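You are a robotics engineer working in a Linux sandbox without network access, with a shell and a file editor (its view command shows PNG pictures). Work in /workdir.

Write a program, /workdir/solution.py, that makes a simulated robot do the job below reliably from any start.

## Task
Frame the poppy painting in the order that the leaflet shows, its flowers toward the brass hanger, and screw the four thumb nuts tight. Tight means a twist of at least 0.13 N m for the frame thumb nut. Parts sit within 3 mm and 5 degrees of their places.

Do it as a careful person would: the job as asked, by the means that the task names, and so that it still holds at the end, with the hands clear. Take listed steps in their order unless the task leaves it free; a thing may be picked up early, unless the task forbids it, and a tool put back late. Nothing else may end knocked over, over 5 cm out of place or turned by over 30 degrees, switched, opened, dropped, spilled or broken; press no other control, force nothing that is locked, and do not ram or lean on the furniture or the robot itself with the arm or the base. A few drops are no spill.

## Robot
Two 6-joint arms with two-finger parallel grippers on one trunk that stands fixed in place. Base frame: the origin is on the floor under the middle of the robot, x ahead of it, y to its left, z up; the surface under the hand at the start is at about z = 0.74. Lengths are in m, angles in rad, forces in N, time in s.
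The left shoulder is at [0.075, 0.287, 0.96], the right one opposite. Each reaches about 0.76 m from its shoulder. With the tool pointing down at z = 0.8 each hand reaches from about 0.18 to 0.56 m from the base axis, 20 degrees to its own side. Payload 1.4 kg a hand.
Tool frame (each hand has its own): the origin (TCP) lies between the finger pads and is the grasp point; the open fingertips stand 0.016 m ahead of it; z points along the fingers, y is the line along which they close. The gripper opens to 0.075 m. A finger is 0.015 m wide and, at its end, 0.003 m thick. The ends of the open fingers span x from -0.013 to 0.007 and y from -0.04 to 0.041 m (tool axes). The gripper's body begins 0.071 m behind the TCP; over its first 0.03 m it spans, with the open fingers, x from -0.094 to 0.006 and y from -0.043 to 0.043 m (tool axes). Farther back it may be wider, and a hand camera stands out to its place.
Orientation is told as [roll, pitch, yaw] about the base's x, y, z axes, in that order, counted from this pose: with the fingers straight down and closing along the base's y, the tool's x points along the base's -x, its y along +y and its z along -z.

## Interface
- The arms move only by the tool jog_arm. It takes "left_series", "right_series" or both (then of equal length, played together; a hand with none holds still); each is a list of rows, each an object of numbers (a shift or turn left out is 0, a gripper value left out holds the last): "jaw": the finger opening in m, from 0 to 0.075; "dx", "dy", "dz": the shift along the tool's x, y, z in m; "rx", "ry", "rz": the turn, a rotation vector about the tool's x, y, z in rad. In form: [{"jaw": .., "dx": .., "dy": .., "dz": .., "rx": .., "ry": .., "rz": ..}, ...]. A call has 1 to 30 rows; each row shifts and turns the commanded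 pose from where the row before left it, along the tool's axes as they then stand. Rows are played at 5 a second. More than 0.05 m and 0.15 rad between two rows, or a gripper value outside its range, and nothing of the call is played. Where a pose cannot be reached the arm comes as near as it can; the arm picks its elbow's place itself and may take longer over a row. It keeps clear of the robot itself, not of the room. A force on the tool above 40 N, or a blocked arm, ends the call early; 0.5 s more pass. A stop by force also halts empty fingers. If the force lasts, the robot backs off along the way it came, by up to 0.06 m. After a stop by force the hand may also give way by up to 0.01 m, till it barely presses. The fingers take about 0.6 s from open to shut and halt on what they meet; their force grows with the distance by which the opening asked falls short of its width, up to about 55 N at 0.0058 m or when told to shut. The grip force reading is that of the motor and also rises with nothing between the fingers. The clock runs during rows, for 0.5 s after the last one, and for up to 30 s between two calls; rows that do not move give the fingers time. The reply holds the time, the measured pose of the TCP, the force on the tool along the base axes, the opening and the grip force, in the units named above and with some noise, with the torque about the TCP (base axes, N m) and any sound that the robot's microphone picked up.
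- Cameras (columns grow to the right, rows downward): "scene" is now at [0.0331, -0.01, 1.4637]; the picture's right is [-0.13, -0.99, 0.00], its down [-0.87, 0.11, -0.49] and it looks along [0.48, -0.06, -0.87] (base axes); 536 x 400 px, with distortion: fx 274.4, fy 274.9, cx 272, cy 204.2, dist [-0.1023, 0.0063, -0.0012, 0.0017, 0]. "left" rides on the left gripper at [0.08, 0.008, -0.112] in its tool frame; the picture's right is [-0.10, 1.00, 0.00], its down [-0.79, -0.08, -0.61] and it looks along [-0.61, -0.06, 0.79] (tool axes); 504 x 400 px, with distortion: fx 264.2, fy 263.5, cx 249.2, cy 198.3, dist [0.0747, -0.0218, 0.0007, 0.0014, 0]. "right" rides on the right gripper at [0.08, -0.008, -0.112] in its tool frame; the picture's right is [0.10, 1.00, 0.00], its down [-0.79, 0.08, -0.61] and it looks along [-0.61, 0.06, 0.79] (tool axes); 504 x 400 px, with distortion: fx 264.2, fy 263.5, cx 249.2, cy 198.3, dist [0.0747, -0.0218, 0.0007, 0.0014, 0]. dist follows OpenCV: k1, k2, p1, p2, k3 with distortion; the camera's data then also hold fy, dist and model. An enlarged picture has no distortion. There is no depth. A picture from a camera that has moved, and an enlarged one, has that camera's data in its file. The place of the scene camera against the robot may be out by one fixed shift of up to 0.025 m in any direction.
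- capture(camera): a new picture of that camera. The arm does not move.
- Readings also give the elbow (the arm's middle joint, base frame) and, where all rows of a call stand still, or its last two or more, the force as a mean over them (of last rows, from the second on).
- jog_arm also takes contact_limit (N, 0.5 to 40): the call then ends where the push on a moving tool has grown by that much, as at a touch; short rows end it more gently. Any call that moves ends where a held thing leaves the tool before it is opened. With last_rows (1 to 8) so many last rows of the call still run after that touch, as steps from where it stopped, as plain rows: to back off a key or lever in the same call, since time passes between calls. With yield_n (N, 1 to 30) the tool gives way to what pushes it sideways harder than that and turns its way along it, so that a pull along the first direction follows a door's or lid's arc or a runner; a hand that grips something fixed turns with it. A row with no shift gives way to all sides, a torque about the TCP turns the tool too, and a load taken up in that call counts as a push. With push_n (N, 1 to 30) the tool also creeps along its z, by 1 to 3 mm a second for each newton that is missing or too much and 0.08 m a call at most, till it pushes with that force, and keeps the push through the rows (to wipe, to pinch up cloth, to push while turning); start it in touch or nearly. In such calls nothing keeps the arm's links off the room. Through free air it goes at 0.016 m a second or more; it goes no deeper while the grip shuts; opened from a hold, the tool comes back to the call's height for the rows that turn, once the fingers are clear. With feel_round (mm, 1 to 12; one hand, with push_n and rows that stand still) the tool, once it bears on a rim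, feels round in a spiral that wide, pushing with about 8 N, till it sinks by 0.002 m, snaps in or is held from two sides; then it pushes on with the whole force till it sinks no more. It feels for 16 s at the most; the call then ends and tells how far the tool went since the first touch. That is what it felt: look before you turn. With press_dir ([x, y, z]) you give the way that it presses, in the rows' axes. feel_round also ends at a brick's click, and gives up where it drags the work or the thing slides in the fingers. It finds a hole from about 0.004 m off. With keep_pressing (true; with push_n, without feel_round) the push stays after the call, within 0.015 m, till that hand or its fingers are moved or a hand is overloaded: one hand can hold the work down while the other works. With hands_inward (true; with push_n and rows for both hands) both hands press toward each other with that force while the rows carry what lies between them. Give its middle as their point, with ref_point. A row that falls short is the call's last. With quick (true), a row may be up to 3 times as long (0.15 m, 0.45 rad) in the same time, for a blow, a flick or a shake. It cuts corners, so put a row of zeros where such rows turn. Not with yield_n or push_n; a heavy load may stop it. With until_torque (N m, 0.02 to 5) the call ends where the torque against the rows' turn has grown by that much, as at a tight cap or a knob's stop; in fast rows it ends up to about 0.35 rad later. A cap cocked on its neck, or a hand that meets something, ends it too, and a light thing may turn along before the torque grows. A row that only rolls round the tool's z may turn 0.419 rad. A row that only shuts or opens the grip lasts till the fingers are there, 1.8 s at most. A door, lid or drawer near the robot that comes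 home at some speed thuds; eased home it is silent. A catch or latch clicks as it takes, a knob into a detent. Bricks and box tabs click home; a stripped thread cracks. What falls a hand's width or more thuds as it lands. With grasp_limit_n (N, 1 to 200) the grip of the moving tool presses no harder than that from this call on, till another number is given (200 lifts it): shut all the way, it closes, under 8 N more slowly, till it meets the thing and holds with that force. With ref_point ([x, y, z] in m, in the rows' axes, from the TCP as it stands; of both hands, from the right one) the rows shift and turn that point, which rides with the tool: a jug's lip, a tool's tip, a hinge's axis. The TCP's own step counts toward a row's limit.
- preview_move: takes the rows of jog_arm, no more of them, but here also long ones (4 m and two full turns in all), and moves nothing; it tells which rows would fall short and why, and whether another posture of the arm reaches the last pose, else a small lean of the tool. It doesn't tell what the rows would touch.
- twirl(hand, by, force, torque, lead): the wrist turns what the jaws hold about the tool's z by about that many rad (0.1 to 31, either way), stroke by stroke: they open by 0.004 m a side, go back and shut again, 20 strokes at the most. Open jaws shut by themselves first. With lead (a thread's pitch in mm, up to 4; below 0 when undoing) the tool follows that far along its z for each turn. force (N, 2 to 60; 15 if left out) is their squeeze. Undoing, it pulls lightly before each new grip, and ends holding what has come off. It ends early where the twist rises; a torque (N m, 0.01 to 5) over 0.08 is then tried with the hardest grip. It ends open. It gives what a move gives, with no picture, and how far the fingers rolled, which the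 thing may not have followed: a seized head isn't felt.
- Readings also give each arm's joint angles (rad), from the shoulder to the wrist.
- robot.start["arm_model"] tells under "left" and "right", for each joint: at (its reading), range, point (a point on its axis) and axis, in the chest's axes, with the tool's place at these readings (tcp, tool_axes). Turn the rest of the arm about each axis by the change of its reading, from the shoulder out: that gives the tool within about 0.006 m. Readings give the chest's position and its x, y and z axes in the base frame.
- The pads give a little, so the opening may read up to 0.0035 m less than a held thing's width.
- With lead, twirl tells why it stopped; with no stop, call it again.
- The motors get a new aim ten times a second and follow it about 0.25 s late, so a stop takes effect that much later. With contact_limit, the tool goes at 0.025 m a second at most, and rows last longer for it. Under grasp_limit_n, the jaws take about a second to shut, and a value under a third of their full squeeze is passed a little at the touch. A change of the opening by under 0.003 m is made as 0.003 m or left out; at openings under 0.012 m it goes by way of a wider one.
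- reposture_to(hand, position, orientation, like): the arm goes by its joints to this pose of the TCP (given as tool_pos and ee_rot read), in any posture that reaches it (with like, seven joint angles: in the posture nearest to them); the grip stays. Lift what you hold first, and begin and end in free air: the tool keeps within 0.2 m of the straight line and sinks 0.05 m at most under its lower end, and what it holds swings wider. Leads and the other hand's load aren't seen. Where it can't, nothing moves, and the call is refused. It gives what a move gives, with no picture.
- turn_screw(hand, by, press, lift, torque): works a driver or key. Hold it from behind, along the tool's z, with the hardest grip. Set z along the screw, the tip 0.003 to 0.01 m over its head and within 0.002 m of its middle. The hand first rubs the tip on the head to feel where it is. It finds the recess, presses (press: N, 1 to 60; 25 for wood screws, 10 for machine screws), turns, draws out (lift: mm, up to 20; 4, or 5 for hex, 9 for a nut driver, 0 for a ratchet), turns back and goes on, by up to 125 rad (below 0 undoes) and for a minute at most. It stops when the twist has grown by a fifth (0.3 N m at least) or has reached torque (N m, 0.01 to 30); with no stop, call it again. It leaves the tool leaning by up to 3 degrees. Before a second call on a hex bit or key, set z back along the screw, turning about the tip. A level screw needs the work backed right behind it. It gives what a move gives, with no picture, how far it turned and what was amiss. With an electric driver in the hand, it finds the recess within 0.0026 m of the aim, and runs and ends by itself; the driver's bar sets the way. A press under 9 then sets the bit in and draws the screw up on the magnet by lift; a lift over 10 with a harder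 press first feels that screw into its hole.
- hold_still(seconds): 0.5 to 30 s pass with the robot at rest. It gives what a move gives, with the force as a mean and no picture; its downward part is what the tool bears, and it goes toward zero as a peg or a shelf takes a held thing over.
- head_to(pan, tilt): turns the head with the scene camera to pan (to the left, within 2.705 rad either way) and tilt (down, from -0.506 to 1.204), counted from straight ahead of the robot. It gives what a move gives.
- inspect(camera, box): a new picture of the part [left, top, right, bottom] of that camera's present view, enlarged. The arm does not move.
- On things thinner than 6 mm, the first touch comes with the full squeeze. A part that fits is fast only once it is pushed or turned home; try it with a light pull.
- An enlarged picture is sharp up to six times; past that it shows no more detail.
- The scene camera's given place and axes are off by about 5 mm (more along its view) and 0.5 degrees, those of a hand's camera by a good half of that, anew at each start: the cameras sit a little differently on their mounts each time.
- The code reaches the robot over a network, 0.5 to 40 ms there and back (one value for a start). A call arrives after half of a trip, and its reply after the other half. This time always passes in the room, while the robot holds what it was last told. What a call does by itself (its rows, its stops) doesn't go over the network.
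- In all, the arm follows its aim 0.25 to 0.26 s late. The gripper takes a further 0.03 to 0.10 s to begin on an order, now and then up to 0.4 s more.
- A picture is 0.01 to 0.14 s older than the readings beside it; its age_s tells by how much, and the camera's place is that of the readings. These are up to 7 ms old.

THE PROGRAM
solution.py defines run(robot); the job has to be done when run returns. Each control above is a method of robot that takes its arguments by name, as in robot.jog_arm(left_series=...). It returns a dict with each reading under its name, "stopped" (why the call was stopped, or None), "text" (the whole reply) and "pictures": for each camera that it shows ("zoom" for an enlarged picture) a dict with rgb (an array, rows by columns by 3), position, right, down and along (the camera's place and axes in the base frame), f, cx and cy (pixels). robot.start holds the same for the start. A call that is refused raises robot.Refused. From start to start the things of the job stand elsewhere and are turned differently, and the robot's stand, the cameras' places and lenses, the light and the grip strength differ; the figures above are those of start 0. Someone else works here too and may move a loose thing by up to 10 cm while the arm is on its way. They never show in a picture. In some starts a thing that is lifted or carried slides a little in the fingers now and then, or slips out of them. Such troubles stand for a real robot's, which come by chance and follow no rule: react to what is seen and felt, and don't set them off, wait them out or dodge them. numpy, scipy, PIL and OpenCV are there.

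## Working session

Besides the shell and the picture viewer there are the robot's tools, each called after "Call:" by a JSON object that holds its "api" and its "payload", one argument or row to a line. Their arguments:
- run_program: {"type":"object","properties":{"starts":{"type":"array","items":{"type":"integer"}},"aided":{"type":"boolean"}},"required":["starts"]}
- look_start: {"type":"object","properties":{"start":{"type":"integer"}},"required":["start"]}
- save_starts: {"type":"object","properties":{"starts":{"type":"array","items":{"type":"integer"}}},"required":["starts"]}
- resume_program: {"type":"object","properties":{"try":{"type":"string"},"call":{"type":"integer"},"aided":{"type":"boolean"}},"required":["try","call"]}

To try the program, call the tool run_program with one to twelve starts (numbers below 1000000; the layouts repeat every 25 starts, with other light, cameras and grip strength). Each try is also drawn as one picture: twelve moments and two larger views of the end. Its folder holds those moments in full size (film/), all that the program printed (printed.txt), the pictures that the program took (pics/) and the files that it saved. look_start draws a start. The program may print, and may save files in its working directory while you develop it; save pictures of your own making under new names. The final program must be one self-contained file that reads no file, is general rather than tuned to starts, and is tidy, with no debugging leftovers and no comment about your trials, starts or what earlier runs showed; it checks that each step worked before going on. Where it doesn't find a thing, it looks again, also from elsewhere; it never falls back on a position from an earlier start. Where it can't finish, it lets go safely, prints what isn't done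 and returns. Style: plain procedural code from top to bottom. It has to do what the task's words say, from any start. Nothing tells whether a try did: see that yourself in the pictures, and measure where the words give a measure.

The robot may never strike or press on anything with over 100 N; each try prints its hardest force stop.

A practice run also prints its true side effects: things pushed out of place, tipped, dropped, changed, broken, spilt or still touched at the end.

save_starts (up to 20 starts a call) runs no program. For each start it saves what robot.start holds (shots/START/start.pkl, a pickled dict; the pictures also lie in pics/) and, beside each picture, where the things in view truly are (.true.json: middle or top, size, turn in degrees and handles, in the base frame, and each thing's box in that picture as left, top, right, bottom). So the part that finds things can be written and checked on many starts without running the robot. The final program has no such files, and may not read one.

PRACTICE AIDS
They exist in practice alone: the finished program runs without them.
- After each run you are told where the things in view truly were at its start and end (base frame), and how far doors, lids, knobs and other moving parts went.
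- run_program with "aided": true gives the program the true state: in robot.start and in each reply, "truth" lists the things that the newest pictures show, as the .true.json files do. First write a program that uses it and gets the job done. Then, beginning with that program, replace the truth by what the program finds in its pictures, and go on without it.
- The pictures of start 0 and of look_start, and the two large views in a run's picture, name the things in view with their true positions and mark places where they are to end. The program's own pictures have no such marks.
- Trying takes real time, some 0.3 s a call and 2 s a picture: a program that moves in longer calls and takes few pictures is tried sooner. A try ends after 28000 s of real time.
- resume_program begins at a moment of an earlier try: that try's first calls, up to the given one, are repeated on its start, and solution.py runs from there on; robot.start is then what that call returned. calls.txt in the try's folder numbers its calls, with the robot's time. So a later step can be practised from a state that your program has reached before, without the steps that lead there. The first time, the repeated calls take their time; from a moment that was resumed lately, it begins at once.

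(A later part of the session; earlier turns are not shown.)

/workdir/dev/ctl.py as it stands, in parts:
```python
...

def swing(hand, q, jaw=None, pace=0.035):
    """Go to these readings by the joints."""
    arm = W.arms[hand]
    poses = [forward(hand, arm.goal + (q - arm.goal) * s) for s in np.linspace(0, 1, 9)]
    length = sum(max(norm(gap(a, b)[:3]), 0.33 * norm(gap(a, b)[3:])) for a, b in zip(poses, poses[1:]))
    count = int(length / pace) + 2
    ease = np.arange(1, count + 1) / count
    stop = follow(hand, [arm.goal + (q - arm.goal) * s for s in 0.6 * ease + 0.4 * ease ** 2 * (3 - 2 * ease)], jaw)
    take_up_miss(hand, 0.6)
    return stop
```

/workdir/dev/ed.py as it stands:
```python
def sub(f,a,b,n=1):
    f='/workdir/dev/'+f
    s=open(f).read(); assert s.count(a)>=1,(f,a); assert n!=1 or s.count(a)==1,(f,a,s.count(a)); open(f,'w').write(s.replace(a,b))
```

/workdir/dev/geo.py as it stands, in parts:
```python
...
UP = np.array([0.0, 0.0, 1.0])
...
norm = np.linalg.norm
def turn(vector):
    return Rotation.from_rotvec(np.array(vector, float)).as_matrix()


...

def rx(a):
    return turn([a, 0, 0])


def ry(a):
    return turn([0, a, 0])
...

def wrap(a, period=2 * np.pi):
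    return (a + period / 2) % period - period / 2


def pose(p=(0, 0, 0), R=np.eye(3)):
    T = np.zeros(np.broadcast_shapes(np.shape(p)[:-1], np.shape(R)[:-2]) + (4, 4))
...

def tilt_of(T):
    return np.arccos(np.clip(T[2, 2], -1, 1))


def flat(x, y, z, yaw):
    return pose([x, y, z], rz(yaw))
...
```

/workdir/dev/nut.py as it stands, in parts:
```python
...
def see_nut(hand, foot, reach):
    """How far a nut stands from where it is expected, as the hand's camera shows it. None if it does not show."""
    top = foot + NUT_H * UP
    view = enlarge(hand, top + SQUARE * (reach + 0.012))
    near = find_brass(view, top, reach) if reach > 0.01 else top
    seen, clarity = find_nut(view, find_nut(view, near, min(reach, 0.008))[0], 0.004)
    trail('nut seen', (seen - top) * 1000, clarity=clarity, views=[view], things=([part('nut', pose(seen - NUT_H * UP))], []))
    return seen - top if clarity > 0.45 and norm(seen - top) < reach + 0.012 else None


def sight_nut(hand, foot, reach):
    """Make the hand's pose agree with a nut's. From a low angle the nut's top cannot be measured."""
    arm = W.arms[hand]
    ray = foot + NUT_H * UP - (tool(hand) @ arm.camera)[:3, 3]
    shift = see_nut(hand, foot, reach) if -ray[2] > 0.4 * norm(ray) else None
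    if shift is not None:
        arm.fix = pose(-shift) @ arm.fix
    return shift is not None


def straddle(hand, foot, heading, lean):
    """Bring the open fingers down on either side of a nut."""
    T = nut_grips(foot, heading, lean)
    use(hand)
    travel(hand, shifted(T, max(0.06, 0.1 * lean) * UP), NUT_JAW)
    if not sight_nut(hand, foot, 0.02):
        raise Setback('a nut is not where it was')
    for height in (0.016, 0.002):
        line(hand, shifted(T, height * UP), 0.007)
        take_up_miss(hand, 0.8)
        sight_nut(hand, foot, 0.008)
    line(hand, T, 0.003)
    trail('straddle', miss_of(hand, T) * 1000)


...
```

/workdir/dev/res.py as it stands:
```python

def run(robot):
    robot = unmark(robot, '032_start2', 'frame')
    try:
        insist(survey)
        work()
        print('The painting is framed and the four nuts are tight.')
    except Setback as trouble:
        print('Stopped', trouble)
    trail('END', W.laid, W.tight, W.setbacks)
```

```bash
cd /workdir/dev && cat shove.py lay.py; cat exp25.py; cat res.sh
```

```text
# ---------------------------------------------------------------- sliding the back to where the hands can work

SLIDE_STEP = np.array([0.0125, 0.0125, np.pi / 24])


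def route(ending, judge):
    """The cheapest way to slide the back between the other things, as poses.

    ending gives a cost for stopping at each of many poses, and judge a further one for the best place at each turn.
    """
    B = W.parts['back']['T']
    axes = [np.arange(-16, 9), np.arange(-20, 21), np.arange(-24, 24)]
    x, y, yaw = np.moveaxis(np.stack(np.meshgrid(*axes, indexing='ij'), -1) * SLIDE_STEP + [*B[:2, 3], yaw_of(B)], -1, 0)
    poses = pose(np.stack([x, y, TABLE + 0 * x], -1), spin(2, yaw))
    free = np.min([distance(np.dstack([GRID, np.full(GRID.shape[:2], TABLE + z)]), obstacles(['back']) + [STAND])
                   for z in (0.005, 0.0155)], 0).astype(np.float32)
    foot = np.vstack([lattice((0.5, 1 / 16), (0.5, 1 / 12)) * [2 * FRAME_X, 2 * FRAME_Y],
                      [[s * 0.012, FRAME_Y + 0.024] for s in (1, -1)]])
    room = np.zeros(x.shape)
    for k in range(x.shape[2]):
        cells = (poses[:, :, k, None, :2, 3] + foot @ poses[0, 0, k, :2, :2].T - GRID[0, 0]) / CELL
        room[:, :, k] = sample(free, cells[..., ::-1]).min(-1)
    nearest = np.minimum(*[reach_to(hand, poses[..., :3, 3]) for hand in SIDE])
    toll = 1 + 4 * (np.maximum(0.018 - room, 0) / 0.012) ** 3 + (np.maximum(nearest - 0.59, 0) / 0.015) ** 2
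    index, links = np.arange(x.size).reshape(x.shape), []
    for move in itertools.product((-1, 0, 1), repeat=3):
        a, b = index[1:-1, 1:-1].ravel(), np.roll(index, move, (0, 1, 2))[1:-1, 1:-1].ravel()
        links.append([norm(move * SLIDE_STEP * [1, 1, 0.08]) * (toll.flat[a] + toll.flat[b]) / 2, a, b])
    weights, a, b = map(np.concatenate, zip(*links))
    cost, before = dijkstra(sparse.csr_matrix((weights, (a, b)), (x.size,) * 2), True, index[16, 20, 24], True)
    cost = cost.reshape(x.shape) + ending(poses) + 0.03 * toll
    ends = [index[..., k].flat[cost[..., k].argmin()] for k in range(0, x.shape[2], 2)]
    path = [min(ends, key=lambda end: cost.flat[end] + judge(poses.reshape(-1, 4, 4)[end]))]
    while before[path[-1]] >= 0:
        path.append(before[path[-1]])
    path = np.column_stack([x.flat[path[::-1]], y.flat[path[::-1]], np.unwrap(yaw.flat[path[::-1]])])
    path[1:-1] = (path[:-2] + 2 * path[1:-1] + path[2:]) / 4
    return np.array([flat(px, py, TABLE, angle) for px, py, angle in path])


def longest_slide(path):
    """The hand and the grip that can follow a path farthest, and the number of its poses."""
    framed = 'frame' in W.laid
    grips = border_grips('frame' if framed else 'back')
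    G = np.array([shifted(grip.T, WALL_H * framed * UP) for grip in grips])
    costs, best = np.array([grip.cost for grip in grips]), (-1, None, None, 0, 0)
    for hand in SIDE:
        poses = path @ G[:, None]
        score = ease(hand, [(poses, grips[0].width + 0.01, obstacles(['back'])), (shifted(poses, 0.04 * UP), 0, None)])
        score = np.minimum.accumulate(score, 1)
        merit = np.where(score > 0.1, np.arange(len(path)) + 2 * score - 2 * costs[:, None] + 0.5 * (hand == W.last), -1)
        k, last = np.unravel_index(merit.argmax(), merit.shape)
        if merit[k, last] > best[0]:
            best = (merit[k, last], hand, G[k], grips[k].width, last + 1)
    return best[1:]


def slide_back(ending, judge):
    """Slide the back, empty or framed, in as many grips as it takes, to where the cost of ending is low."""
    for _ in range(5):
        path = route(ending, judge)
        hand, G, width, count = longest_slide(path)
        trail('SLIDE', hand, count, len(path), path[-1][:2, 3] * 1000, np.degrees(yaw_of(path[-1])))
        if count < 2:
            return
        grip_border(hand, 'back', G, width, 40)
        through(hand, [T for A, B in zip(path, path[1:count]) for T in steps(A @ G, B @ G, 0.012)])
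        set_jaw(hand, width + 0.01, 3)
        W.arms[hand].load = None
        W.parts['back']['T'] = flat(*place_of('back')[:2], TABLE, yaw_of(W.parts['back']['T']))
        rise(hand, 0.05)
        first_sight(hand, 'back')
        true_pose('back')
        if count == len(path):
            return


# ---------------------------------------------------------------- the layers

PINCHED = ('painting', 'pane')


def pickings(name):
    """For each hand, the grips that can pick a layer up where it lies, each with its ease and its angles."""
    T, things = W.parts[name]['T'], obstacles(LAYERS[:LAYERS.index(name) + 1])
    grips, picks = (pinch_grips(name), pinch_picks) if name in PINCHED else (border_grips(name), border_picks)
    return {hand: [(grip, *pick) for grip, *pick in zip(grips, *picks(hand, grips, T, things)) if pick[0] > 0]
            for hand in SIDE}


def choose(name, picks, B):
    """The easiest way to lay a layer into the back, if that stands at B. None if there is no way."""
    ways = []
    things = obstacles(LAYERS[:LAYERS.index(name) + 1] + ['back']) + [dict(W.parts['back'], T=B)]
    for hand, flip in itertools.product([hand for hand in picks if picks[hand]], (0, np.pi)[:1 + (name != 'painting')]):
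        grips, seat = [pick[0] for pick in picks[hand]], flat(0, 0, SEAT[name], flip)
        if name in PINCHED:
            places = pinch_places(hand, grips, B @ seat, things)
        else:
            places = border_picks(hand, grips, B @ flat(0, 0, WALL_H + 0.002, flip), things)
        for (grip, a, *pick), b, *place in zip(picks[hand], *places):
            awkward = grip.cost + (0.2 * (sum(pick) + place[0]) + 30 * place[2] - 0.45 if name in PINCHED else 0)
            if b > 0:
                ways.append(SimpleNamespace(hand=hand, grip=grip, seat=seat, pick=pick, place=place,
                                            score=min(a, b) - awkward + 0.03 * (hand == W.last)))
    return max(ways, key=lambda way: way.score, default=None)


def place_back():
    """If the hands cannot easily lay everything into the back where it stands, turn it and bring it nearer."""
    picks = {name: pickings(name) for name in LAYERS}

    def hardship(B, names=PINCHED):
        ways = [choose(name, picks[name], B) for name in names]
        return 1 - min(way.score if way else -2 for way in ways)

    def ending(poses):
        return 6 * np.maximum(np.maximum(*[reach_to(hand, poses[..., :3, 3]) for hand in SIDE]) - 0.56, 0)

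    trail('WAYS', [round(float(hardship(W.parts['back']['T'], [name])), 2) for name in LAYERS])
    if hardship(W.parts['back']['T'], LAYERS) > 0.55:
        slide_back(ending, lambda B: 3 * hardship(B))


def measure_load(hand, name, view=None):
    """See how a held part sits in the fingers: a pinched sheet by the scene camera, others by the hand's own."""
    carry_loads()
    pivot = inv(W.arms[hand].load[1])[:3, 3]
    if name in PINCHED:
        near = on_back(name)
        view = enlarge('scene', np.vstack([apply(W.parts[n]['T'], corners_of(n)) for n in [name] + ['back'] * int(near)]), 0.08)
        if near:
            motion = align([view], [W.parts['back']], scenery(['back']), place_of('back'),
                           [0.003, 0.003, 1e-5, 1e-5, 1e-5, 0.01], (8, 5, 3, 2))[0]
            view['T'] = inv(motion) @ view['T']
        seen = refit(name, [view], [0.003, 0.003, 0.0003, 0.01, 0.01, 0.04], (14, 8, 5, 3, 2), pivot)
    else:
        seen = refit(name, [view or capture(hand)], [0.002, 0.002, 0.002, 0.03, 0.03, 0.02], (10, 6, 4, 3, 2), pivot)
    hold(hand, name)
    return seen


def take_by_border(hand, name, way):
    grip_border(hand, name, way.grip.T, way.grip.width, 200 if name == 'frame' else 15)
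    rise(hand, 0.045, 0.008)
    measure_load(hand, name)


def pinch_path(grip, dips, jaws, tilts, count=11):
    """Poses in a sheet's axes, and openings, with the lower finger under the sheet's edge; each goes from .. to."""
    rows = np.column_stack([np.linspace(*span, count) for span in (dips, jaws, tilts)])
    return np.array([under_edge(grip, *row) for row in rows]), rows[:, 1]


def take_by_pinch(hand, name, way):
    """Reach under a sheet's edge, nip it lightly, tip it up until it lies flat between the fingers and lift it."""
    arm, grip, (dip, tilt) = W.arms[hand], way.grip, way.pick

    def at(back, height=0.0):
        return shifted(W.parts[name]['T'] @ scoop(grip, dip, back), height * UP)

    use(hand)
    travel(hand, at(0.018, 0.04), PINCH_JAW)
    first_sight(hand, name)
    line(hand, at(0.022, 0.008), 0.008)
    take_up_miss(hand, 0.7)
    sight(hand, name)
    line(hand, at(0.016), 0.003)
    line(hand, at(0), 0.004)
    sight(hand, name)
    trail('scooped', miss_of(hand, at(0)) * 1000)
    T, nip = W.parts[name]['T'], OVERLAP * np.tan(dip) + THICK[name]
    through(hand, steps(intended(hand), T @ under_edge(grip, dip, nip), 0.0015), [PINCH_JAW, nip + 0.003], grasp_limit_n=5)
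    set_jaw(hand, 0.0, 6)
    arm.taken = tool(hand)
    trail('nipped', arm.jaw, nip)
    poses = T @ pinch_path(grip, (dip, tilt), (nip, THICK[name]), (0.0, tilt))[0]
    if through(hand, poses):
        line(hand, poses[-1], 0.005)
    set_jaw(hand, 0.0, 4, grasp_limit_n=30)
    trail('closed', arm.jaw)
    if arm.jaw < 0.0005:
        raise Setback(f'the fingers missed the {name}')
    arm.load = (name, inv(grip.T))
    rise(hand, 0.035, 0.01)
    measure_load(hand, name)
    trail('load', gap(np.eye(4), grip.T @ arm.load[1]) * 1000)


def holding_at(hand, T):
    """The tool's pose that puts the held part at a pose in the back's axes."""
    return W.parts['back']['T'] @ T @ inv(W.arms[hand].load[1])


def come_over(hand, name, T, point, back, near):
    """Bring the held part to a pose in the back's axes, until the cameras show a point of it near its goal."""
    arm = W.arms[hand]

    def near_enough():
        miss = miss_of(hand, holding_at(hand, T), apply(arm.load[1], point))
        trail('over', name, miss * 1000)
        return norm(miss[:3] * [1, 1, 0.4]) + 0.06 * abs(miss[5]) < near

    travel(hand, shifted(holding_at(hand, T), (STUD_H + 0.025 - apply(T, point)[2]) * UP))
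    measure_load(hand, name, first_sight(hand, 'back'))
    settle(hand, lambda: holding_at(hand, T), W.parts['back']['T'][:3, :3] @ back, near_enough,
           lambda: measure_load(hand, name, sight(hand, 'back')), 6)


def lay_in(hand, name, way):
    """Dip one corner of a sheet into the pocket, slide it to the side wall, push its edge to the far wall and let go."""
    arm, side = W.arms[hand], way.grip.side
    edge = edge_frame(side)
    tilt = way.place[0] if name in PINCHED else 0.008 / half_length(side)
    sign = -1 if (inv(edge) @ way.grip.T)[1, 0] > 0 else 1
    roll, low = sign * 0.005 / half_length(side + 1), max(SEAT[name] - 0.002, WALL_H - 0.008)
    corner = apply(edge, [2 * half_length(side), -sign * half_length(side + 1), 0])
    axes = (way.seat @ edge)[:3, :3] * [1, -sign, 1]

    def sheet(ahead, aside, height, tilt=tilt, roll=0.0):
        return shifted(way.seat @ tipped(side, tilt, roll), axes @ [ahead, aside, height - SEAT[name]])

    come_over(hand, name, sheet(-0.004, -0.003, WALL_H + 0.004, roll=roll), corner, axes @ [0, -0.002, 0.022], 0.002)
    mark(name + '_over')
    marks = [sheet(-0.004, -0.003, low, roll=roll), sheet(-0.004, 0.004, low, roll=roll), sheet(-0.003, 0.003, low),
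             sheet(0.005, 0.002, low)]
    marks.append(sheet(0.005, 0.002, SEAT[name] - 0.0005) if name in PINCHED else sheet(0.005, 0.002, SEAT[name] + 0.003, 0))
    marks = [intended(hand)] + [holding_at(hand, T) for T in marks]
    through(hand, [T for A, B in zip(marks, marks[1:]) for T in steps(A, B, 0.002) + [B]])
    true_pose(name)
    W.parts['back']['T'] = W.parts['back']['T'] @ pose(axes @ [0.003, 0.001, 0])
    load, arm.load = arm.load[1], None
    if name in PINCHED:
        poses, jaws = pinch_path(way.grip, (tilt, way.place[1]), (0.013, 0.02), (tilt, letting_go(name, side, way.place[2])))
        poses = W.parts['back']['T'] @ shifted(way.seat @ poses, 0.002 * axes[:, 0]) @ inv(load @ way.grip.T)
        set_jaw(hand, 0.013, 3)
        through(hand, poses[1:], jaws[1:])
        line(hand, poses[-1] @ pose([0, 0, -0.022]), 0.003)
    else:
        set_jaw(hand, way.grip.width + 0.007, 3)
    W.parts[name]['T'] = W.parts['back']['T'] @ way.seat
    rise(hand, 0.04)


def in_back(name, points):
    return apply(inv(W.parts['back']['T']) @ W.parts[name]['T'], points)


def lay_on(hand, name, way):
    """Lower the frame over the studs."""
    holes = SQUARE * [STUD_X, STUD_Y, 0]
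    for _ in range(6):
        come_over(hand, name, shifted(way.seat, (STUD_H + 0.003 - WALL_H) * UP), np.zeros(3), 0.015 * UP, 0.0009)
        mark(name + '_over')
        rise(hand, STUD_H - 0.008 - in_back(name, holes)[:, 2].mean(), 0.002)
        measure_load(hand, name, sight(hand, 'back'))
        trail('tops', in_back(name, holes)[:, 2] * 1000)
        true_pose(name)
        if in_back(name, holes)[:, 2].max() < STUD_H - 0.002:
            break
        rise(hand, 0.03, 0.006)
    else:
        raise Setback('the frame does not go over the studs')
    rise(hand, WALL_H - 0.001 - in_back(name, holes)[:, 2].mean(), 0.003)
    W.arms[hand].load = None
    set_jaw(hand, way.grip.width + 0.007, 3)
    W.parts[name]['T'] = W.parts['back']['T'] @ way.seat
    rise(hand, 0.05)


def viewpoint(hand, side):
    """A tool pose to the left or right of the line from the shoulder, from which the camera sees into the back."""
    arm, middle = W.arms[hand], place_of('back')
    aside, lean, short, up = np.array(list(itertools.product((0.3, 0.55, 0.8, 1.05), (-0.1, 0.1, 0.3, 0.5),
                                                             (-0.03, 0, 0.03, 0.06), (0.09, 0.12)))).T
    heading = bearing(hand, middle) + side * aside
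    poses = pose(middle + np.column_stack([-short * np.cos(heading), -short * np.sin(heading), up]), tool_axes(heading, lean))
    rim = apply(W.parts['back']['T'], lattice((1, 0.5), (1, 0.5), (0, 1)) * [FRAME_X, FRAME_Y, 0] + WALL_H * UP)
    blind = finger_mask(dict(arm.whole, T=arm.camera), np.eye(4), OPEN)
    uv = np.array([project(dict(arm.whole, T=T @ arm.camera), rim) for T in poses])
    shown = (in_view(arm.whole, uv, 5) & (sample(blind, uv) < 0.5)).mean(1)
    able = np.minimum(ease(hand, [(poses, OPEN, obstacles())]), 0.3)
    return poses[(3 * able + shown + 0.25 * aside - 0.3 * lean - 2 * up - short).argmax()]


def look_from_both_sides(hand, anchor, rider):
    """Two enlarged views of the back, placed by the part that is the anchor. The rider keeps its place on that part."""
    views, riding = [], inv(W.parts[anchor]['T']) @ W.parts[rider]['T']
    for T in sorted([viewpoint(hand, side) for side in (1, -1)], key=lambda T: norm(gap(tool(hand), T)[3:])):
        travel(hand, T, OPEN)
        first_sight(hand, anchor)
        W.parts[rider]['T'] = W.parts[anchor]['T'] @ riding
        view = enlarge(hand, apply(W.parts['back']['T'], corners_of('back')))
        locate(hand, [view], [anchor])
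        views.append(dict(view, T=inv(W.parts[anchor]['T']) @ tool(hand) @ W.arms[hand].camera))
    return [dict(view, T=W.parts[anchor]['T'] @ view['T']) for view in views]


def studs_show(hand):
    """Whether the studs stand out of the frame's holes. One of them may be hidden."""
    views = look_from_both_sides(hand, 'frame', 'back')
    holes = apply(W.parts['frame']['T'], SQUARE * [STUD_X, STUD_Y, 0] + FRAME_H * UP)
    scores = [max(find_pin(view, hole, STUD_R, STUD_H - FRAME_TOP, 0.003)[1] for view in views) for hole in holes]
    trail('SEAT frame', np.array(scores), views=views, things=([W.parts['frame']], scenery(['frame'])))
    true_pose('frame')
    return sorted(scores)[1] > 0.35


def examine(hand, name):
    """Find how the newest sheet lies in the back. Returns whether it is in its seat, not on one wall or two."""
    views = look_from_both_sides(hand, 'back', name)
    thing, B, step, fits = W.parts[name], W.parts['back']['T'], WALL_H - SEAT[name], []
    lying = inv(B) @ thing['T']
    for i, j in itertools.product((0, 1, -1), repeat=2):
        share = 0.5 if i and j else 1.0
        guess = pose([0.002 * i, 0.002 * j, SEAT[name] + step * (0.75 if i and j else 0.5 * bool(i or j))],
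                     turn(np.array([j / SHEET_Y, -i / SHEET_X, 0]) * step / 2 * share))
        guess = B @ guess @ flat(0, 0, 0, np.round(yaw_of(lying) / np.pi) * np.pi)
        fits.append(fit_part(dict(thing, T=guess), views, scenery([name]), [0.003, 0.003, 0.002, 0.03, 0.03, 0.03], (12, 7, 4, 2)))
    thing['T'], share, count = max(fits, key=lambda fit: fit[1] * fit[2])
    over, high = overhang(name)
    trail('SEAT', name, 'over', over.mean(1) * 1000, 'high', high.mean(1) * 1000, [round(float(f[1]), 2) for f in fits], share=share, count=count, views=views, things=([thing], scenery([name])))
    true_pose(name)
    if share < 0.35 or count < 60:
        raise Setback(f'the {name} is not in the back')
    return high.max() < max(0.5 * step, 0.0018)


def overhang(name):
    """For each side of the pocket, how far a sheet reaches over its wall and how high it lies there, at both ends."""
    ends = [apply(inv(edge_frame(side)), in_back(name, SQUARE * [SHEET_X, SHEET_Y, 0])) for side in range(4)]
    ends = np.array([sorted(e[np.argsort(e[:, 0])[:2]].tolist(), key=lambda p: p[1]) for e in ends])
    return -ends[..., 0] - 0.001, ends[..., 2] - SEAT[name]


def nudge(name):
    """Push a sheet that lies on a wall into the pocket, through that wall's gap."""
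    over, high = overhang(name)
    side = int((over.mean(1) + 0.3 * high.mean(1)).argmax())
    start = max(over[side].max(), 0) + 0.006
    poses, costs = pushes(side, 0.006 * np.sign(over[side, 1] - over[side, 0]), start)
    inward, things = edge_frame(side)[:3, 0], obstacles([name])
    stages = [(W.parts['back']['T'] @ shifted(poses, d), 0, things) for d in (0 * UP, (start + 0.003) * inward, 0.04 * UP)]
    scores = {hand: ease(hand, stages) - costs + 0.2 * (hand == W.last) for hand in SIDE}
    hand = max(scores, key=lambda hand: scores[hand].max())
    T = poses[scores[hand].argmax()]
    trail('NUDGE', name, hand, side, start, scores[hand].max())

    def at(ahead, height):
        return W.parts['back']['T'] @ shifted(T, ahead * inward + height * UP)

    use(hand)
    travel(hand, at(0, 0.04), 0.0)
    first_sight(hand, 'back')
    settle(hand, lambda: at(0, 0.012), 0.02 * UP, lambda: norm(miss_of(hand, at(0, 0.012))[:3]) < 0.002,
           lambda: sight(hand, 'back'), 3)
    line(hand, at(0, 0), 0.004)
    line(hand, at(start + 0.003, 0), 0.002)
    line(hand, at(start - 0.005, 0), 0.003)
    rise(hand, 0.05)


def absorb(name):
    """From now on a layer counts as a part of the back. Under the pane the sheets look duller."""
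    back, thing = W.parts['back'], W.parts.pop(name)
    blocks = thing['blocks'] + SEAT[name] * np.r_[UP, UP, 0, 0]
    if name == 'frame':
        turned = np.round((yaw_of(thing['T']) - yaw_of(back['T'])) / np.pi) * np.pi
        back['T'] = flat(*thing['T'][:2, 3], TABLE, yaw_of(thing['T']) - turned)
        back['blocks'] = np.vstack([back['blocks'], blocks])
    else:
        back['filling'] = back['filling'] + list(blocks)
    if name == 'pane':
        dull = {PAINT['red']: 'glazed red', PAINT['cream']: 'glazed cream', PAINT['table']: 'glazed cream'}
        back['filling'] = [np.r_[b[:6], [PAINT[dull.get(paint, 'unsure')] for paint in b[6:]]] for b in back['filling']]
    W.laid.append(name)


def stack(name):
    """Lay one layer in its place and see that it lies there."""
    if not (held() or on_back(name)):
        W.way = choose(name, pickings(name), W.parts['back']['T'])
        if not W.way:
            raise Setback(f'no hand can bring the {name} to the back')
        trail('WAY', name, W.way.hand, W.way.score, W.way.grip.side, np.degrees(W.way.pick + W.way.place), W.way.grip.cost)
        (take_by_pinch if name in PINCHED else take_by_border)(W.way.hand, name, W.way)
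    if held():
        (lay_on if name == 'frame' else lay_in)(W.way.hand, name, W.way)
    mark(name + '_laid')
    for attempt in range(7):
        if studs_show(W.last) if name == 'frame' else examine(W.last, name):
            break
        if name == 'frame' or attempt == 6:
            raise Setback(f'the {name} does not lie flat')
        nudge(name)
    absorb(name)
    mark(name)

def run(robot):
    robot = Spy(robot)
    vars(W).update(robot=robot, arms={hand: new_arm(robot.start, hand) for hand in SIDE}, parts={}, room=[],
                   scene_fix=np.eye(4), last='right', laid=[], turned={}, tight=[], setbacks=0)
    insist(survey); insist(calibrate,'right'); mark('ready')
    trail('ROOM',[(t['T'][:3,3].round(3),t['blocks'][0,:6].round(3)) for t in W.room])
    h='right'
    nuts=[n for n in W.parts if n.startswith('nut')]
    picks={n:nut_pick(h,place_of(n),obstacles([n])) for n in nuts}
    trail('PICKS',[(place_of(n).round(3),np.round(picks[n],2)) for n in nuts])
    for n in sorted(nuts,key=lambda n:reach_to(h,place_of(n))):
        p=nut_pick(h,place_of(n),obstacles([n]))
        if p[0]>0 and (p[2]>0.7 or p[2]<0.2):
            try:
                fetch(h,n,*p[1:]); trail('FETCHED',place_of(n))
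                p=nut_pick(h,place_of(n),obstacles([n])); straddle(h,place_of(n),*p[1:]); rise(h,0.06)
            except Setback as e:
                trail('SETBACK',e); back_off(h)
    park(h)
#!/bin/bash
# res.sh RUN TAG [extra python line]
cat > res.py <<P

def run(robot):
    robot = unmark(robot, '$1', '$2')
    try:
        ${3:-pass}
        work()
        print('The painting is framed and the four nuts are tight.')
    except Setback as trouble:
        print('Stopped', trouble)
    trail('END', W.laid, W.tight, W.setbacks)
P
./mk.sh geo kin vis ctl plan act find shove lay nut trail main res; grep "MARK $2 " ../runs/$1/trail.txt
```

```bash
cd /workdir/dev && cat plan.py && cat t21.py && cat chk.py ed.py
```

```text
# ---------------------------------------------------------------- what the hands can reach

TIP = 0.0168
FINGER = np.array([[-0.046, -0.093, 0.025], [-0.033, -0.053, 0.019], [-0.0135, -0.033, 0.011], [0.005, -0.016, 0.006],
                   [TIP, -0.005, 0.0035]])
LAYERS = ['painting', 'red', 'cream', 'gilt', 'pane', 'frame']
SEAT = {'painting': 0.008, 'red': 0.011, 'cream': 0.014, 'gilt': 0.017, 'pane': 0.020, 'frame': WALL_H}
OVERLAP, PINCH_JAW = 0.012, 0.026
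DIPS, TILTS = np.radians([28, 33, 38, 44, 50]), np.radians([14, 18, 22, 27, 33])
RELEASES = np.array(list(itertools.product(DIPS[2:], (0.008, 0.013))))
STAND = dict(part('box', pose()), blocks=np.array([block(-0.3, 0.158, -0.43, 0.43, 0.7, 0.9, 'unsure')] + [
    block(-0.3, 0.135, s * 0.24, s * 0.36, 0.9, 1.05, 'unsure') for s in (1, -1)]))


def hand_points(jaw):
    """Points on the surface of the fingers, the gripper's body, its camera and the wrist, in tool axes."""
    points = []
    for z in np.r_[np.arange(TIP, -0.01, -0.005), -0.016, -0.024, -0.033, -0.046]:
        back, thick = (np.interp(z, FINGER[:, 0], FINGER[:, k]) for k in (1, 2))
        points += itertools.product(np.linspace(back, 0.006, 2 + int(-back / 0.012)),
                                    [s * (jaw / 2 + y) for s in (1, -1) for y in (0, thick)], [z])
    half = max(0.045, 0.032 + jaw / 2)
    points += itertools.product(np.linspace(-0.094, 0.008, 6), np.linspace(-half, half, 3), (-0.055, -0.072, -0.09))
    points += itertools.product((0.066, 0.094), (-0.022, 0, 0.022), (-0.104, -0.132))
    points += [(-0.044 + 0.033 * np.cos(a), 0.033 * np.sin(a), z) for a in np.arange(8) * np.pi / 4
               for z in (-0.12, -0.15, -0.18, -0.21)]
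    return np.array(points)


def solids(thing):
    """Low and high corners of boxes that enclose a part."""
    if thing['kind'] == 'pane':
        return np.array([[-SHEET_X, -SHEET_Y, 0, SHEET_X, SHEET_Y, THICK['pane']]])
    rods = [[x - r, y - r, z0, x + r, y + r, z1 + 0.002] for x, y, r, z0, z1, _ in thing['rods']]
    return np.array(list(thing['blocks'][:, :6]) + rods)


def distance(X, things, far=0.02):
    """How far points are from the nearest of the things, up to a limit."""
    flat_X = X.reshape(-1, 3)
    d = np.full(len(flat_X), far)
    for thing in things:
        boxes = solids(thing)
        low, high = boxes[:, :3].min(0), boxes[:, 3:].max(0)
        corners = apply(thing['T'], list(itertools.product(*zip(low, high))))
        near = np.nonzero(flat_X[:, 2] < corners[:, 2].max() + far)[0]
        near = near[((flat_X[near, :2] > corners.min(0)[:2] - far) & (flat_X[near, :2] < corners.max(0)[:2] + far)).all(1)]
        P = apply(inv(thing['T']), flat_X[near])
        for b in boxes:
            outside = np.maximum(b[:3] - P, P - b[3:])
            d[near] = np.minimum(d[near], norm(np.maximum(outside, 0), axis=1) + np.minimum(outside.max(1), 0))
    return d.reshape(X.shape[:-1])


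def clearance(poses, jaw, things):
    """The room round the hand at each pose. The farther a point is from the fingertips, the more it needs."""
    points = hand_points(jaw)
    X = apply_each(poses, points)
    above_table = np.where(points[:, 2] > 0.004, 0.002, 0) + X[..., 2] - TABLE
    return (np.minimum(distance(X, things), above_table) - 0.025 * (TIP - points[:, 2])).min(-1)


def ease(hand, stages):
    """How well candidates can be carried out, from 1 (easily) down to 0 and below (not at all).

    Each stage holds the candidates' tool poses, the jaws' opening and the things to keep clear of.
    """
    score = np.ones(np.broadcast_shapes(*[poses.shape[:-2] for poses, _, _ in stages]))
    model, readings = W.arms[hand].model, []
    for poses, _, _ in stages:
        q, margin = inverse(hand, inv(base_error(hand, model)) @ poses)
        q = np.broadcast_to(q - model[:6], score.shape + (6,))
        margin = np.minimum(margin, np.minimum(q - LIMITS[:, 0], LIMITS[:, 1] - q).min(-1))
        score = np.minimum(score, (margin - 0.06) / 0.25)
        readings.append(q)
    for q, (poses, jaw, things) in zip(readings, stages):
        poses = np.broadcast_to(poses, score.shape + (4, 4))
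        near = (score > 0) & (poses[..., 0, 3] < 0.4)
        room = distance(apply_each(forward(hand, q[near]), hand_points(jaw)), [STAND], 0.03).min(-1)
        score[near] = np.minimum(score[near], (room - 0.003) / 0.027)
        if things is not None:
            score[score > 0] = np.minimum(score[score > 0], clearance(poses[score > 0], jaw, things) / 0.002)
    return score


def edge_frame(side, half_x=SHEET_X, half_y=SHEET_Y):
    """The middle of one of a part's four lower edges, with x pointing inward."""
    return pose(R=rz(side * np.pi / 2)) @ pose([-(half_x, half_y)[side % 2], 0, 0])


def half_length(side):
    return (SHEET_X, SHEET_Y)[side % 2]


def border_grips(kind):
    """Ways to take a part by its border from above: tool poses in the part's axes, with width and awkwardness."""
    grips = []
    size, spots, low = (FRAME_X, FRAME_Y), (0.0, -0.007, 0.007), 0.002
    if kind == 'back':
        widths, spots, low = (WALL_W, WALL_W), (-0.036, 0.036), 0.011
    elif kind == 'frame':
        widths, spots = (FRAME_X - WINDOW_X, FRAME_Y - WINDOW_Y), (0.0, -0.025, 0.025)
    else:
        widths, size, low = BORDER[kind], (SHEET_X, SHEET_Y), -0.0025
    for side, way, lean, spot in itertools.product(range(4), (1, -1), np.radians([-20, -5, 10, 20, 30, 38, 45]), spots):
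        R, width = tool_axes(way * np.pi / 2, lean), widths[side % 2]
        tips = np.array([[x, 0, TIP] for x in (-0.005, 0.006)]) @ R.T
        G = pose([width / 2, spot - tips[:, 1].mean(), low - tips[:, 2].min()], R)
        grips.append(SimpleNamespace(T=edge_frame(side, *size) @ G, side=side, width=width,
                                     cost=0.3 * abs(lean - 0.2) + 3 * abs(spot) + 0.03 * (side % 2 == 0)))
    return grips


def tipped(side, tilt, roll=0.0):
    """A sheet raised at one side, and rolled, about a corner of its opposite edge."""
    corner = edge_frame(side) @ pose([2 * half_length(side), -np.sign(roll) * half_length(side + 1), 0])
    return corner @ pose(R=spin(0, roll) @ spin(1, tilt)) @ inv(corner)


def under_edge(grip, dip, jaw, tilt=0.0):
    """An open pinch, turned down by dip, whose lower finger bears the edge of a sheet that is tipped by tilt."""
    edge = edge_frame(grip.side)
    raised = (tipped(grip.side, tilt) @ edge)[:3, 3] - edge[:3, 3]
    return shifted(edge @ pose(R=spin(1, dip)) @ pose([0, 0, max(jaw / 2 - grip.G[2, 3], 0)]) @ grip.G, raised)


def scoop(grip, dip, back=0.0):
    """The open pinch with its lower fingertip just over the table, under the edge of a sheet on its rest."""
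    T = under_edge(grip, dip, PINCH_JAW)
    low = apply(T, hand_points(PINCH_JAW)[:8])[:, 2].min()
    return shifted(T, UP * min(0.0015 - REST_H - low, 0) - back * edge_frame(grip.side)[:3, 0])


def letting_go(kind, side, high):
    """The tilt at which a sheet's edge, and the fingertip under it, is so high over the wall."""
    return np.arcsin((WALL_H + high - SEAT[kind]) / (2 * half_length(side)))


@functools.lru_cache
def pinch_grips(kind):
    """Ways to take a sheet by its faces. G is the tool's pose in the axes of the edge that is held.

    With each go the poses, in the sheet's axes, to scoop it up, to carry it tipped and to let go of it.
    """
    grips = []
    for side, top, slant, spot in itertools.product(range(4), (1, -1), np.arange(-4, 5) * 0.2, np.arange(-2, 3) * 0.0125):
        R = rz(slant) @ np.array([[0, 0, 1], [top, 0, 0], [0, top, 0]])
        G = pose([OVERLAP, spot, THICK[kind] / 2] - TIP * R[:, 2], R)
        grip = SimpleNamespace(T=edge_frame(side) @ G, G=G, side=side, cost=0.4 * abs(slant) + 8 * abs(spot))
        grip.scoops = [scoop(grip, dip) for dip in DIPS]
        grip.carries = [tipped(side, tilt) @ grip.T for tilt in TILTS]
        grip.releases = [under_edge(grip, dip, 0.02, letting_go(kind, side, high)) for dip, high in RELEASES]
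        grips.append(grip)
    return grips


def best_of(score, choices, cost):
    best = (score - cost).argmax(1)
    return score[np.arange(len(score)), best], choices[best]


def pinch_picks(hand, grips, T, things):
    """For each grip, the ease of picking a sheet up, the dip to scoop with and the tilt to close at."""
    low, high = T @ np.array([g.scoops for g in grips]), T @ np.array([g.carries for g in grips])
    out = shifted(low, -0.018 * (T @ np.array([edge_frame(g.side) for g in grips]))[:, None, :3, 0])
    a, dips = best_of(ease(hand, [(low, PINCH_JAW, things), (out, PINCH_JAW, things), (shifted(out, 0.04 * UP), 0, None)]),
                      DIPS, 0.4 * DIPS)
    b, tilts = best_of(ease(hand, [(high, 0.006, things), (shifted(high, 0.04 * UP), 0, None)]), TILTS, 0.4 * TILTS)
    return np.minimum(a, b), dips, tilts


def pinch_places(hand, grips, seat, things):
    """For each grip, the ease of laying a sheet in, the tilt to come in at, and the dip and height to let go with."""
    low, high = seat @ np.array([g.releases for g in grips]), seat @ np.array([g.carries for g in grips])
    a, ends = best_of(ease(hand, [(low, 0.02, things), (low @ pose([0, 0, -0.025]), 0, None)]), RELEASES,
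                      0.4 * np.abs(RELEASES[:, 0] - 0.78) + 40 * RELEASES[:, 1])
    b, tilts = best_of(ease(hand, [(shifted(high, -0.003 * UP), 0.013, things), (shifted(high, 0.04 * UP), 0, None)]),
                       TILTS, 0.4 * TILTS)
    return np.minimum(a, b), tilts, *ends.T


def border_picks(hand, grips, T, things):
    score = np.zeros(len(grips))
    for width in {g.width for g in grips}:
        some = np.array([g.width == width for g in grips])
        G = T @ np.array([g.T for g in grips])[some]
        score[some] = ease(hand, [(G, width + 0.009, things), (shifted(G, 0.05 * UP), 0, None)])
    return (score,)


def pushes(side, spot, start):
    """Shut fingers in a gap of the wall, start outside the pocket: tool poses in the back's axes, and their awkwardness."""
    z = np.arange(TIP, -0.006, -0.001)
    back, thick = (np.interp(z, FINGER[:, 0], FINGER[:, k]) for k in (1, 2))
    tips = np.vstack([np.column_stack([x + 0 * z, s * thick, z]) for x in (back, 0.006) for s in (1, -1)])
    poses, costs = [], []
    for heading, lean in itertools.product(np.arange(24) * np.pi / 12, (0.0, 0.2, 0.4, 0.6, 0.75)):
        R = tool_axes(heading, lean)
        X = tips @ R.T
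        height = X[:, 2] - X[:, 2].min()
        lead = X[height < 0.006][X[height < 0.006, 0].argmax()]
        poses.append(pose([-start - lead[0], spot - X[height < 0.006, 1].mean(), WALL_H - 0.004 - X[:, 2].min()], R))
        costs.append(100 * (lead[0] - X[height < 0.002, 0].max()) + 0.2 * abs(lean - 0.3))
    return edge_frame(side) @ np.array(poses), np.array(costs)
from dbg import *
import re
src=''.join(open('/workdir/dev/'+n+'.py').read() for n in ('geo','kin','vis')).replace("min(contrast, 1.0) * (weight > 0.45).mean() #C","(round(float(contrast),2), round(float((weight > 0.45).mean()),2), round(float(np.sqrt(np.average((r @ near / near.sum(0)-rim)**2,weights=weight))*1000),2),round(float(np.hypot(fit[3],fit[4])*1000),2),round(float(norm(fit[1:3])*1000),2))")
g={}; exec(src,g); globals().update(g)
for run,step in [(f'036_start{s}',1) for s in (19,7,11,12,2)]+[('032_start2',1),('035_start2',5)]:
    for m in list(re.finditer(r'nut seen \[(.*?)\] clarity=(\S+) pic=(\d+)',open(f'/workdir/runs/{run}/trail.txt').read()))[::step]:
        tag,a,views,things,tools=loadv(run,int(m[3])); v=views[0]
        top=things[0][0]['T'][:3,3]+NUT_H*UP-a[0]/1000
        near=find_brass(v,top,0.02)
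        seen,c=find_nut(v,find_nut(v,near,0.008)[0],0.004)
        print(run,m[3],a[0].round(1),m[2][:4],'|',((near-top)*1000).round(1),((seen-top)*1000).round(1),c)
import symtable,builtins,sys,ast
f=sys.argv[1] if len(sys.argv)>1 else '/workdir/solution.py'
src=open(f).read(); top=symtable.symtable(src,f,'exec')
defined={s.get_name() for s in top.get_symbols() if s.is_assigned() or s.is_imported() or s.is_namespace()}|set(dir(builtins))
used=set()
def walk(t):
    for s in t.get_symbols():
        if s.is_referenced() and (s.is_global() or t is top):
            used.add(s.get_name())
            if s.get_name() not in defined: print('undefined',s.get_name(),'in',t.get_name())
    for c in t.get_children(): walk(c)
walk(top)
print('unused',sorted(n for n in defined-used-set(dir(builtins))))
names=[n.name for n in ast.parse(src).body if isinstance(n,ast.FunctionDef)]
print('dups',{n for n in names if names.count(n)>1})
def sub(f,a,b,n=1):
    f='/workdir/dev/'+f
    s=open(f).read(); assert s.count(a)>=1,(f,a); assert n!=1 or s.count(a)==1,(f,a,s.count(a)); open(f,'w').write(s.replace(a,b))
```

```bash
cd /workdir/dev && python3 - <<'E'
from ed import sub
sub('nut.py',"max(0.06, 0.1 * lean) * UP","0.065 * UP")
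sub('nut.py',"-ray[2] > 0.4 * norm(ray)","-ray[2] > 0.33 * norm(ray)")
sub('nut.py',"clarity > 0.45","clarity > 0.7")
sub('vis.py',"min(contrast, 1.0) * (weight > 0.45).mean() #C","(contrast > 0.3) * (weight > 0.45).mean()")
sub('geo.py','''def rx(a):
    return turn([a, 0, 0])


''','')
sub('geo.py','''def wrap(a, period=2 * np.pi):
    return (a + period / 2) % period - period / 2


''','')
sub('geo.py','''def tilt_of(T):
    return np.arccos(np.clip(T[2, 2], -1, 1))


''','')
s=open('ctl.py').read(); i=s.index('\n\ndef swing('); open('ctl.py','w').write(s[:i])
s=open('t21.py').read().replace('''"min(contrast, 1.0) * (weight > 0.45).mean() #C"''','''"(contrast > 0.3) * (weight > 0.45).mean()"'''); open('t21.py','w').write(s)
E
tail -5 ctl.py; ./mk.sh geo kin vis ctl plan act find shove lay nut trail main exp25 && python3 chk.py; cat kin.py; du -sh /workdir/runs; df -h /workdir | tail -1
```

```text
    return done


def set_jaw(hand, width, rows=2, **options):
    return play(hand, [W.arms[hand].aim] * rows, width, **options)
unused ['run', 'unmark']
dups {'run', 'view_of'}

# ---------------------------------------------------------------- the arms

SIDE = {'left': 1.0, 'right': -1.0}
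LIMITS = np.array([[-2.583, 3.019], [-1.535, 2.059], [0.035, 3.054], [-1.535, 1.535], [0.035, 3.106], [-2.059, 2.059]])
UPPER, FORE, FORE_BEND = 0.264, np.hypot(0.06, 0.245), np.arctan2(0.06, 0.245)
WRIST_TO_TCP = np.array([0.044, 0.0, 0.1663])


def shoulder(hand):
    return np.array([0.06, 0.3 * SIDE[hand], 0.96])


def spin(axis, a):
    """Turns about one of the axes, for an angle or an array of angles."""
    i, j = (axis + 1) % 3, (axis + 2) % 3
    R = np.zeros(np.shape(a) + (3, 3))
    R[..., axis, axis] = 1
    R[..., i, i] = R[..., j, j] = np.cos(a)
    R[..., j, i] = np.sin(a)
    R[..., i, j] = -R[..., j, i]
    return R


def chain(hand, q):
    """The tool's pose, and a point and the axis of each joint, for one or many sets of joint angles."""
    m, q = -SIDE[hand], np.moveaxis(q, -1, 0)
    R = spin(2, m * q[0])
    p = shoulder(hand) + 0.02 * R[..., 0]
    points, axes = [p - 0.02 * R[..., 0]], [m * R[..., 2]]
    for angle, link in zip(q[1:4], ([0, 0, UPPER], [-0.06, 0, 0.245], [0, 0, 0.074])):
        points.append(p)
        axes.append(R[..., 1])
        R = R @ spin(1, angle)
        p = p + R @ link
    axes.append(m * R[..., 0])
    R = R @ spin(0, m * (q[4] - np.pi / 2)) @ spin(2, m * q[5])
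    return pose(p + R @ WRIST_TO_TCP, R), np.array(points + [p, p]), np.array(axes + [m * R[..., 2]])


def forward(hand, q):
    return chain(hand, q)[0]


def jacobian(hand, q):
    T, points, axes = chain(hand, q)
    return np.vstack([np.cross(axes, T[:3, 3] - points).T, axes.T])


def inverse(hand, T):
    """Joint angles for one or many tool poses, and how far they stay from the limits (below 0: out of reach)."""
    m = -SIDE[hand]
    x, y, z = np.moveaxis(T[..., :3, 3] - T[..., :3, :3] @ WRIST_TO_TCP - shoulder(hand), -1, 0)
    swing = np.arctan2(y, x)
    L = spin(2, -swing) @ T[..., :3, :3]
    side = np.arccos(np.clip(m * L[..., 1, 2], -1, 1))
    pitch = np.arctan2(L[..., 0, 2], L[..., 2, 2]) % (2 * np.pi)
    rest = spin(0, m * (np.pi / 2 - side)) @ spin(1, -pitch) @ L
    u, w = np.hypot(x, y) - 0.02 - 0.074 * np.sin(pitch), z - 0.074 * np.cos(pitch)
    d = np.hypot(u, w)
    elbow = np.arccos(np.clip((d * d - UPPER ** 2 - FORE ** 2) / (2 * UPPER * FORE), -1, 1))
    lean = np.arctan2(u, w) - np.arctan2(FORE * np.sin(elbow), UPPER + FORE * np.cos(elbow))
    q = np.stack([m * swing, lean, elbow + FORE_BEND, pitch - lean - elbow - FORE_BEND, side,
                  m * np.arctan2(rest[..., 1, 0], rest[..., 0, 0])], -1)
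    return q, np.minimum(np.minimum(q - LIMITS[:, 0], LIMITS[:, 1] - q).min(-1), 10 * (UPPER + FORE - d))


def tool_axes(heading, lean, roll=0.0):
    """Fingers that lean from straight down toward a heading; with no roll they close on a level line."""
    return spin(2, heading) @ spin(1, -lean) @ DOWN @ spin(2, roll)


def read_pose(reply, hand):
    return pose(reply[hand + '_tool_pos'], Rotation.from_euler('xyz', reply[hand + '_ee_rot']).as_matrix() @ DOWN)

2.7G	/workdir/runs
/dev/vda        252G  4.2G   77G   6% /
```

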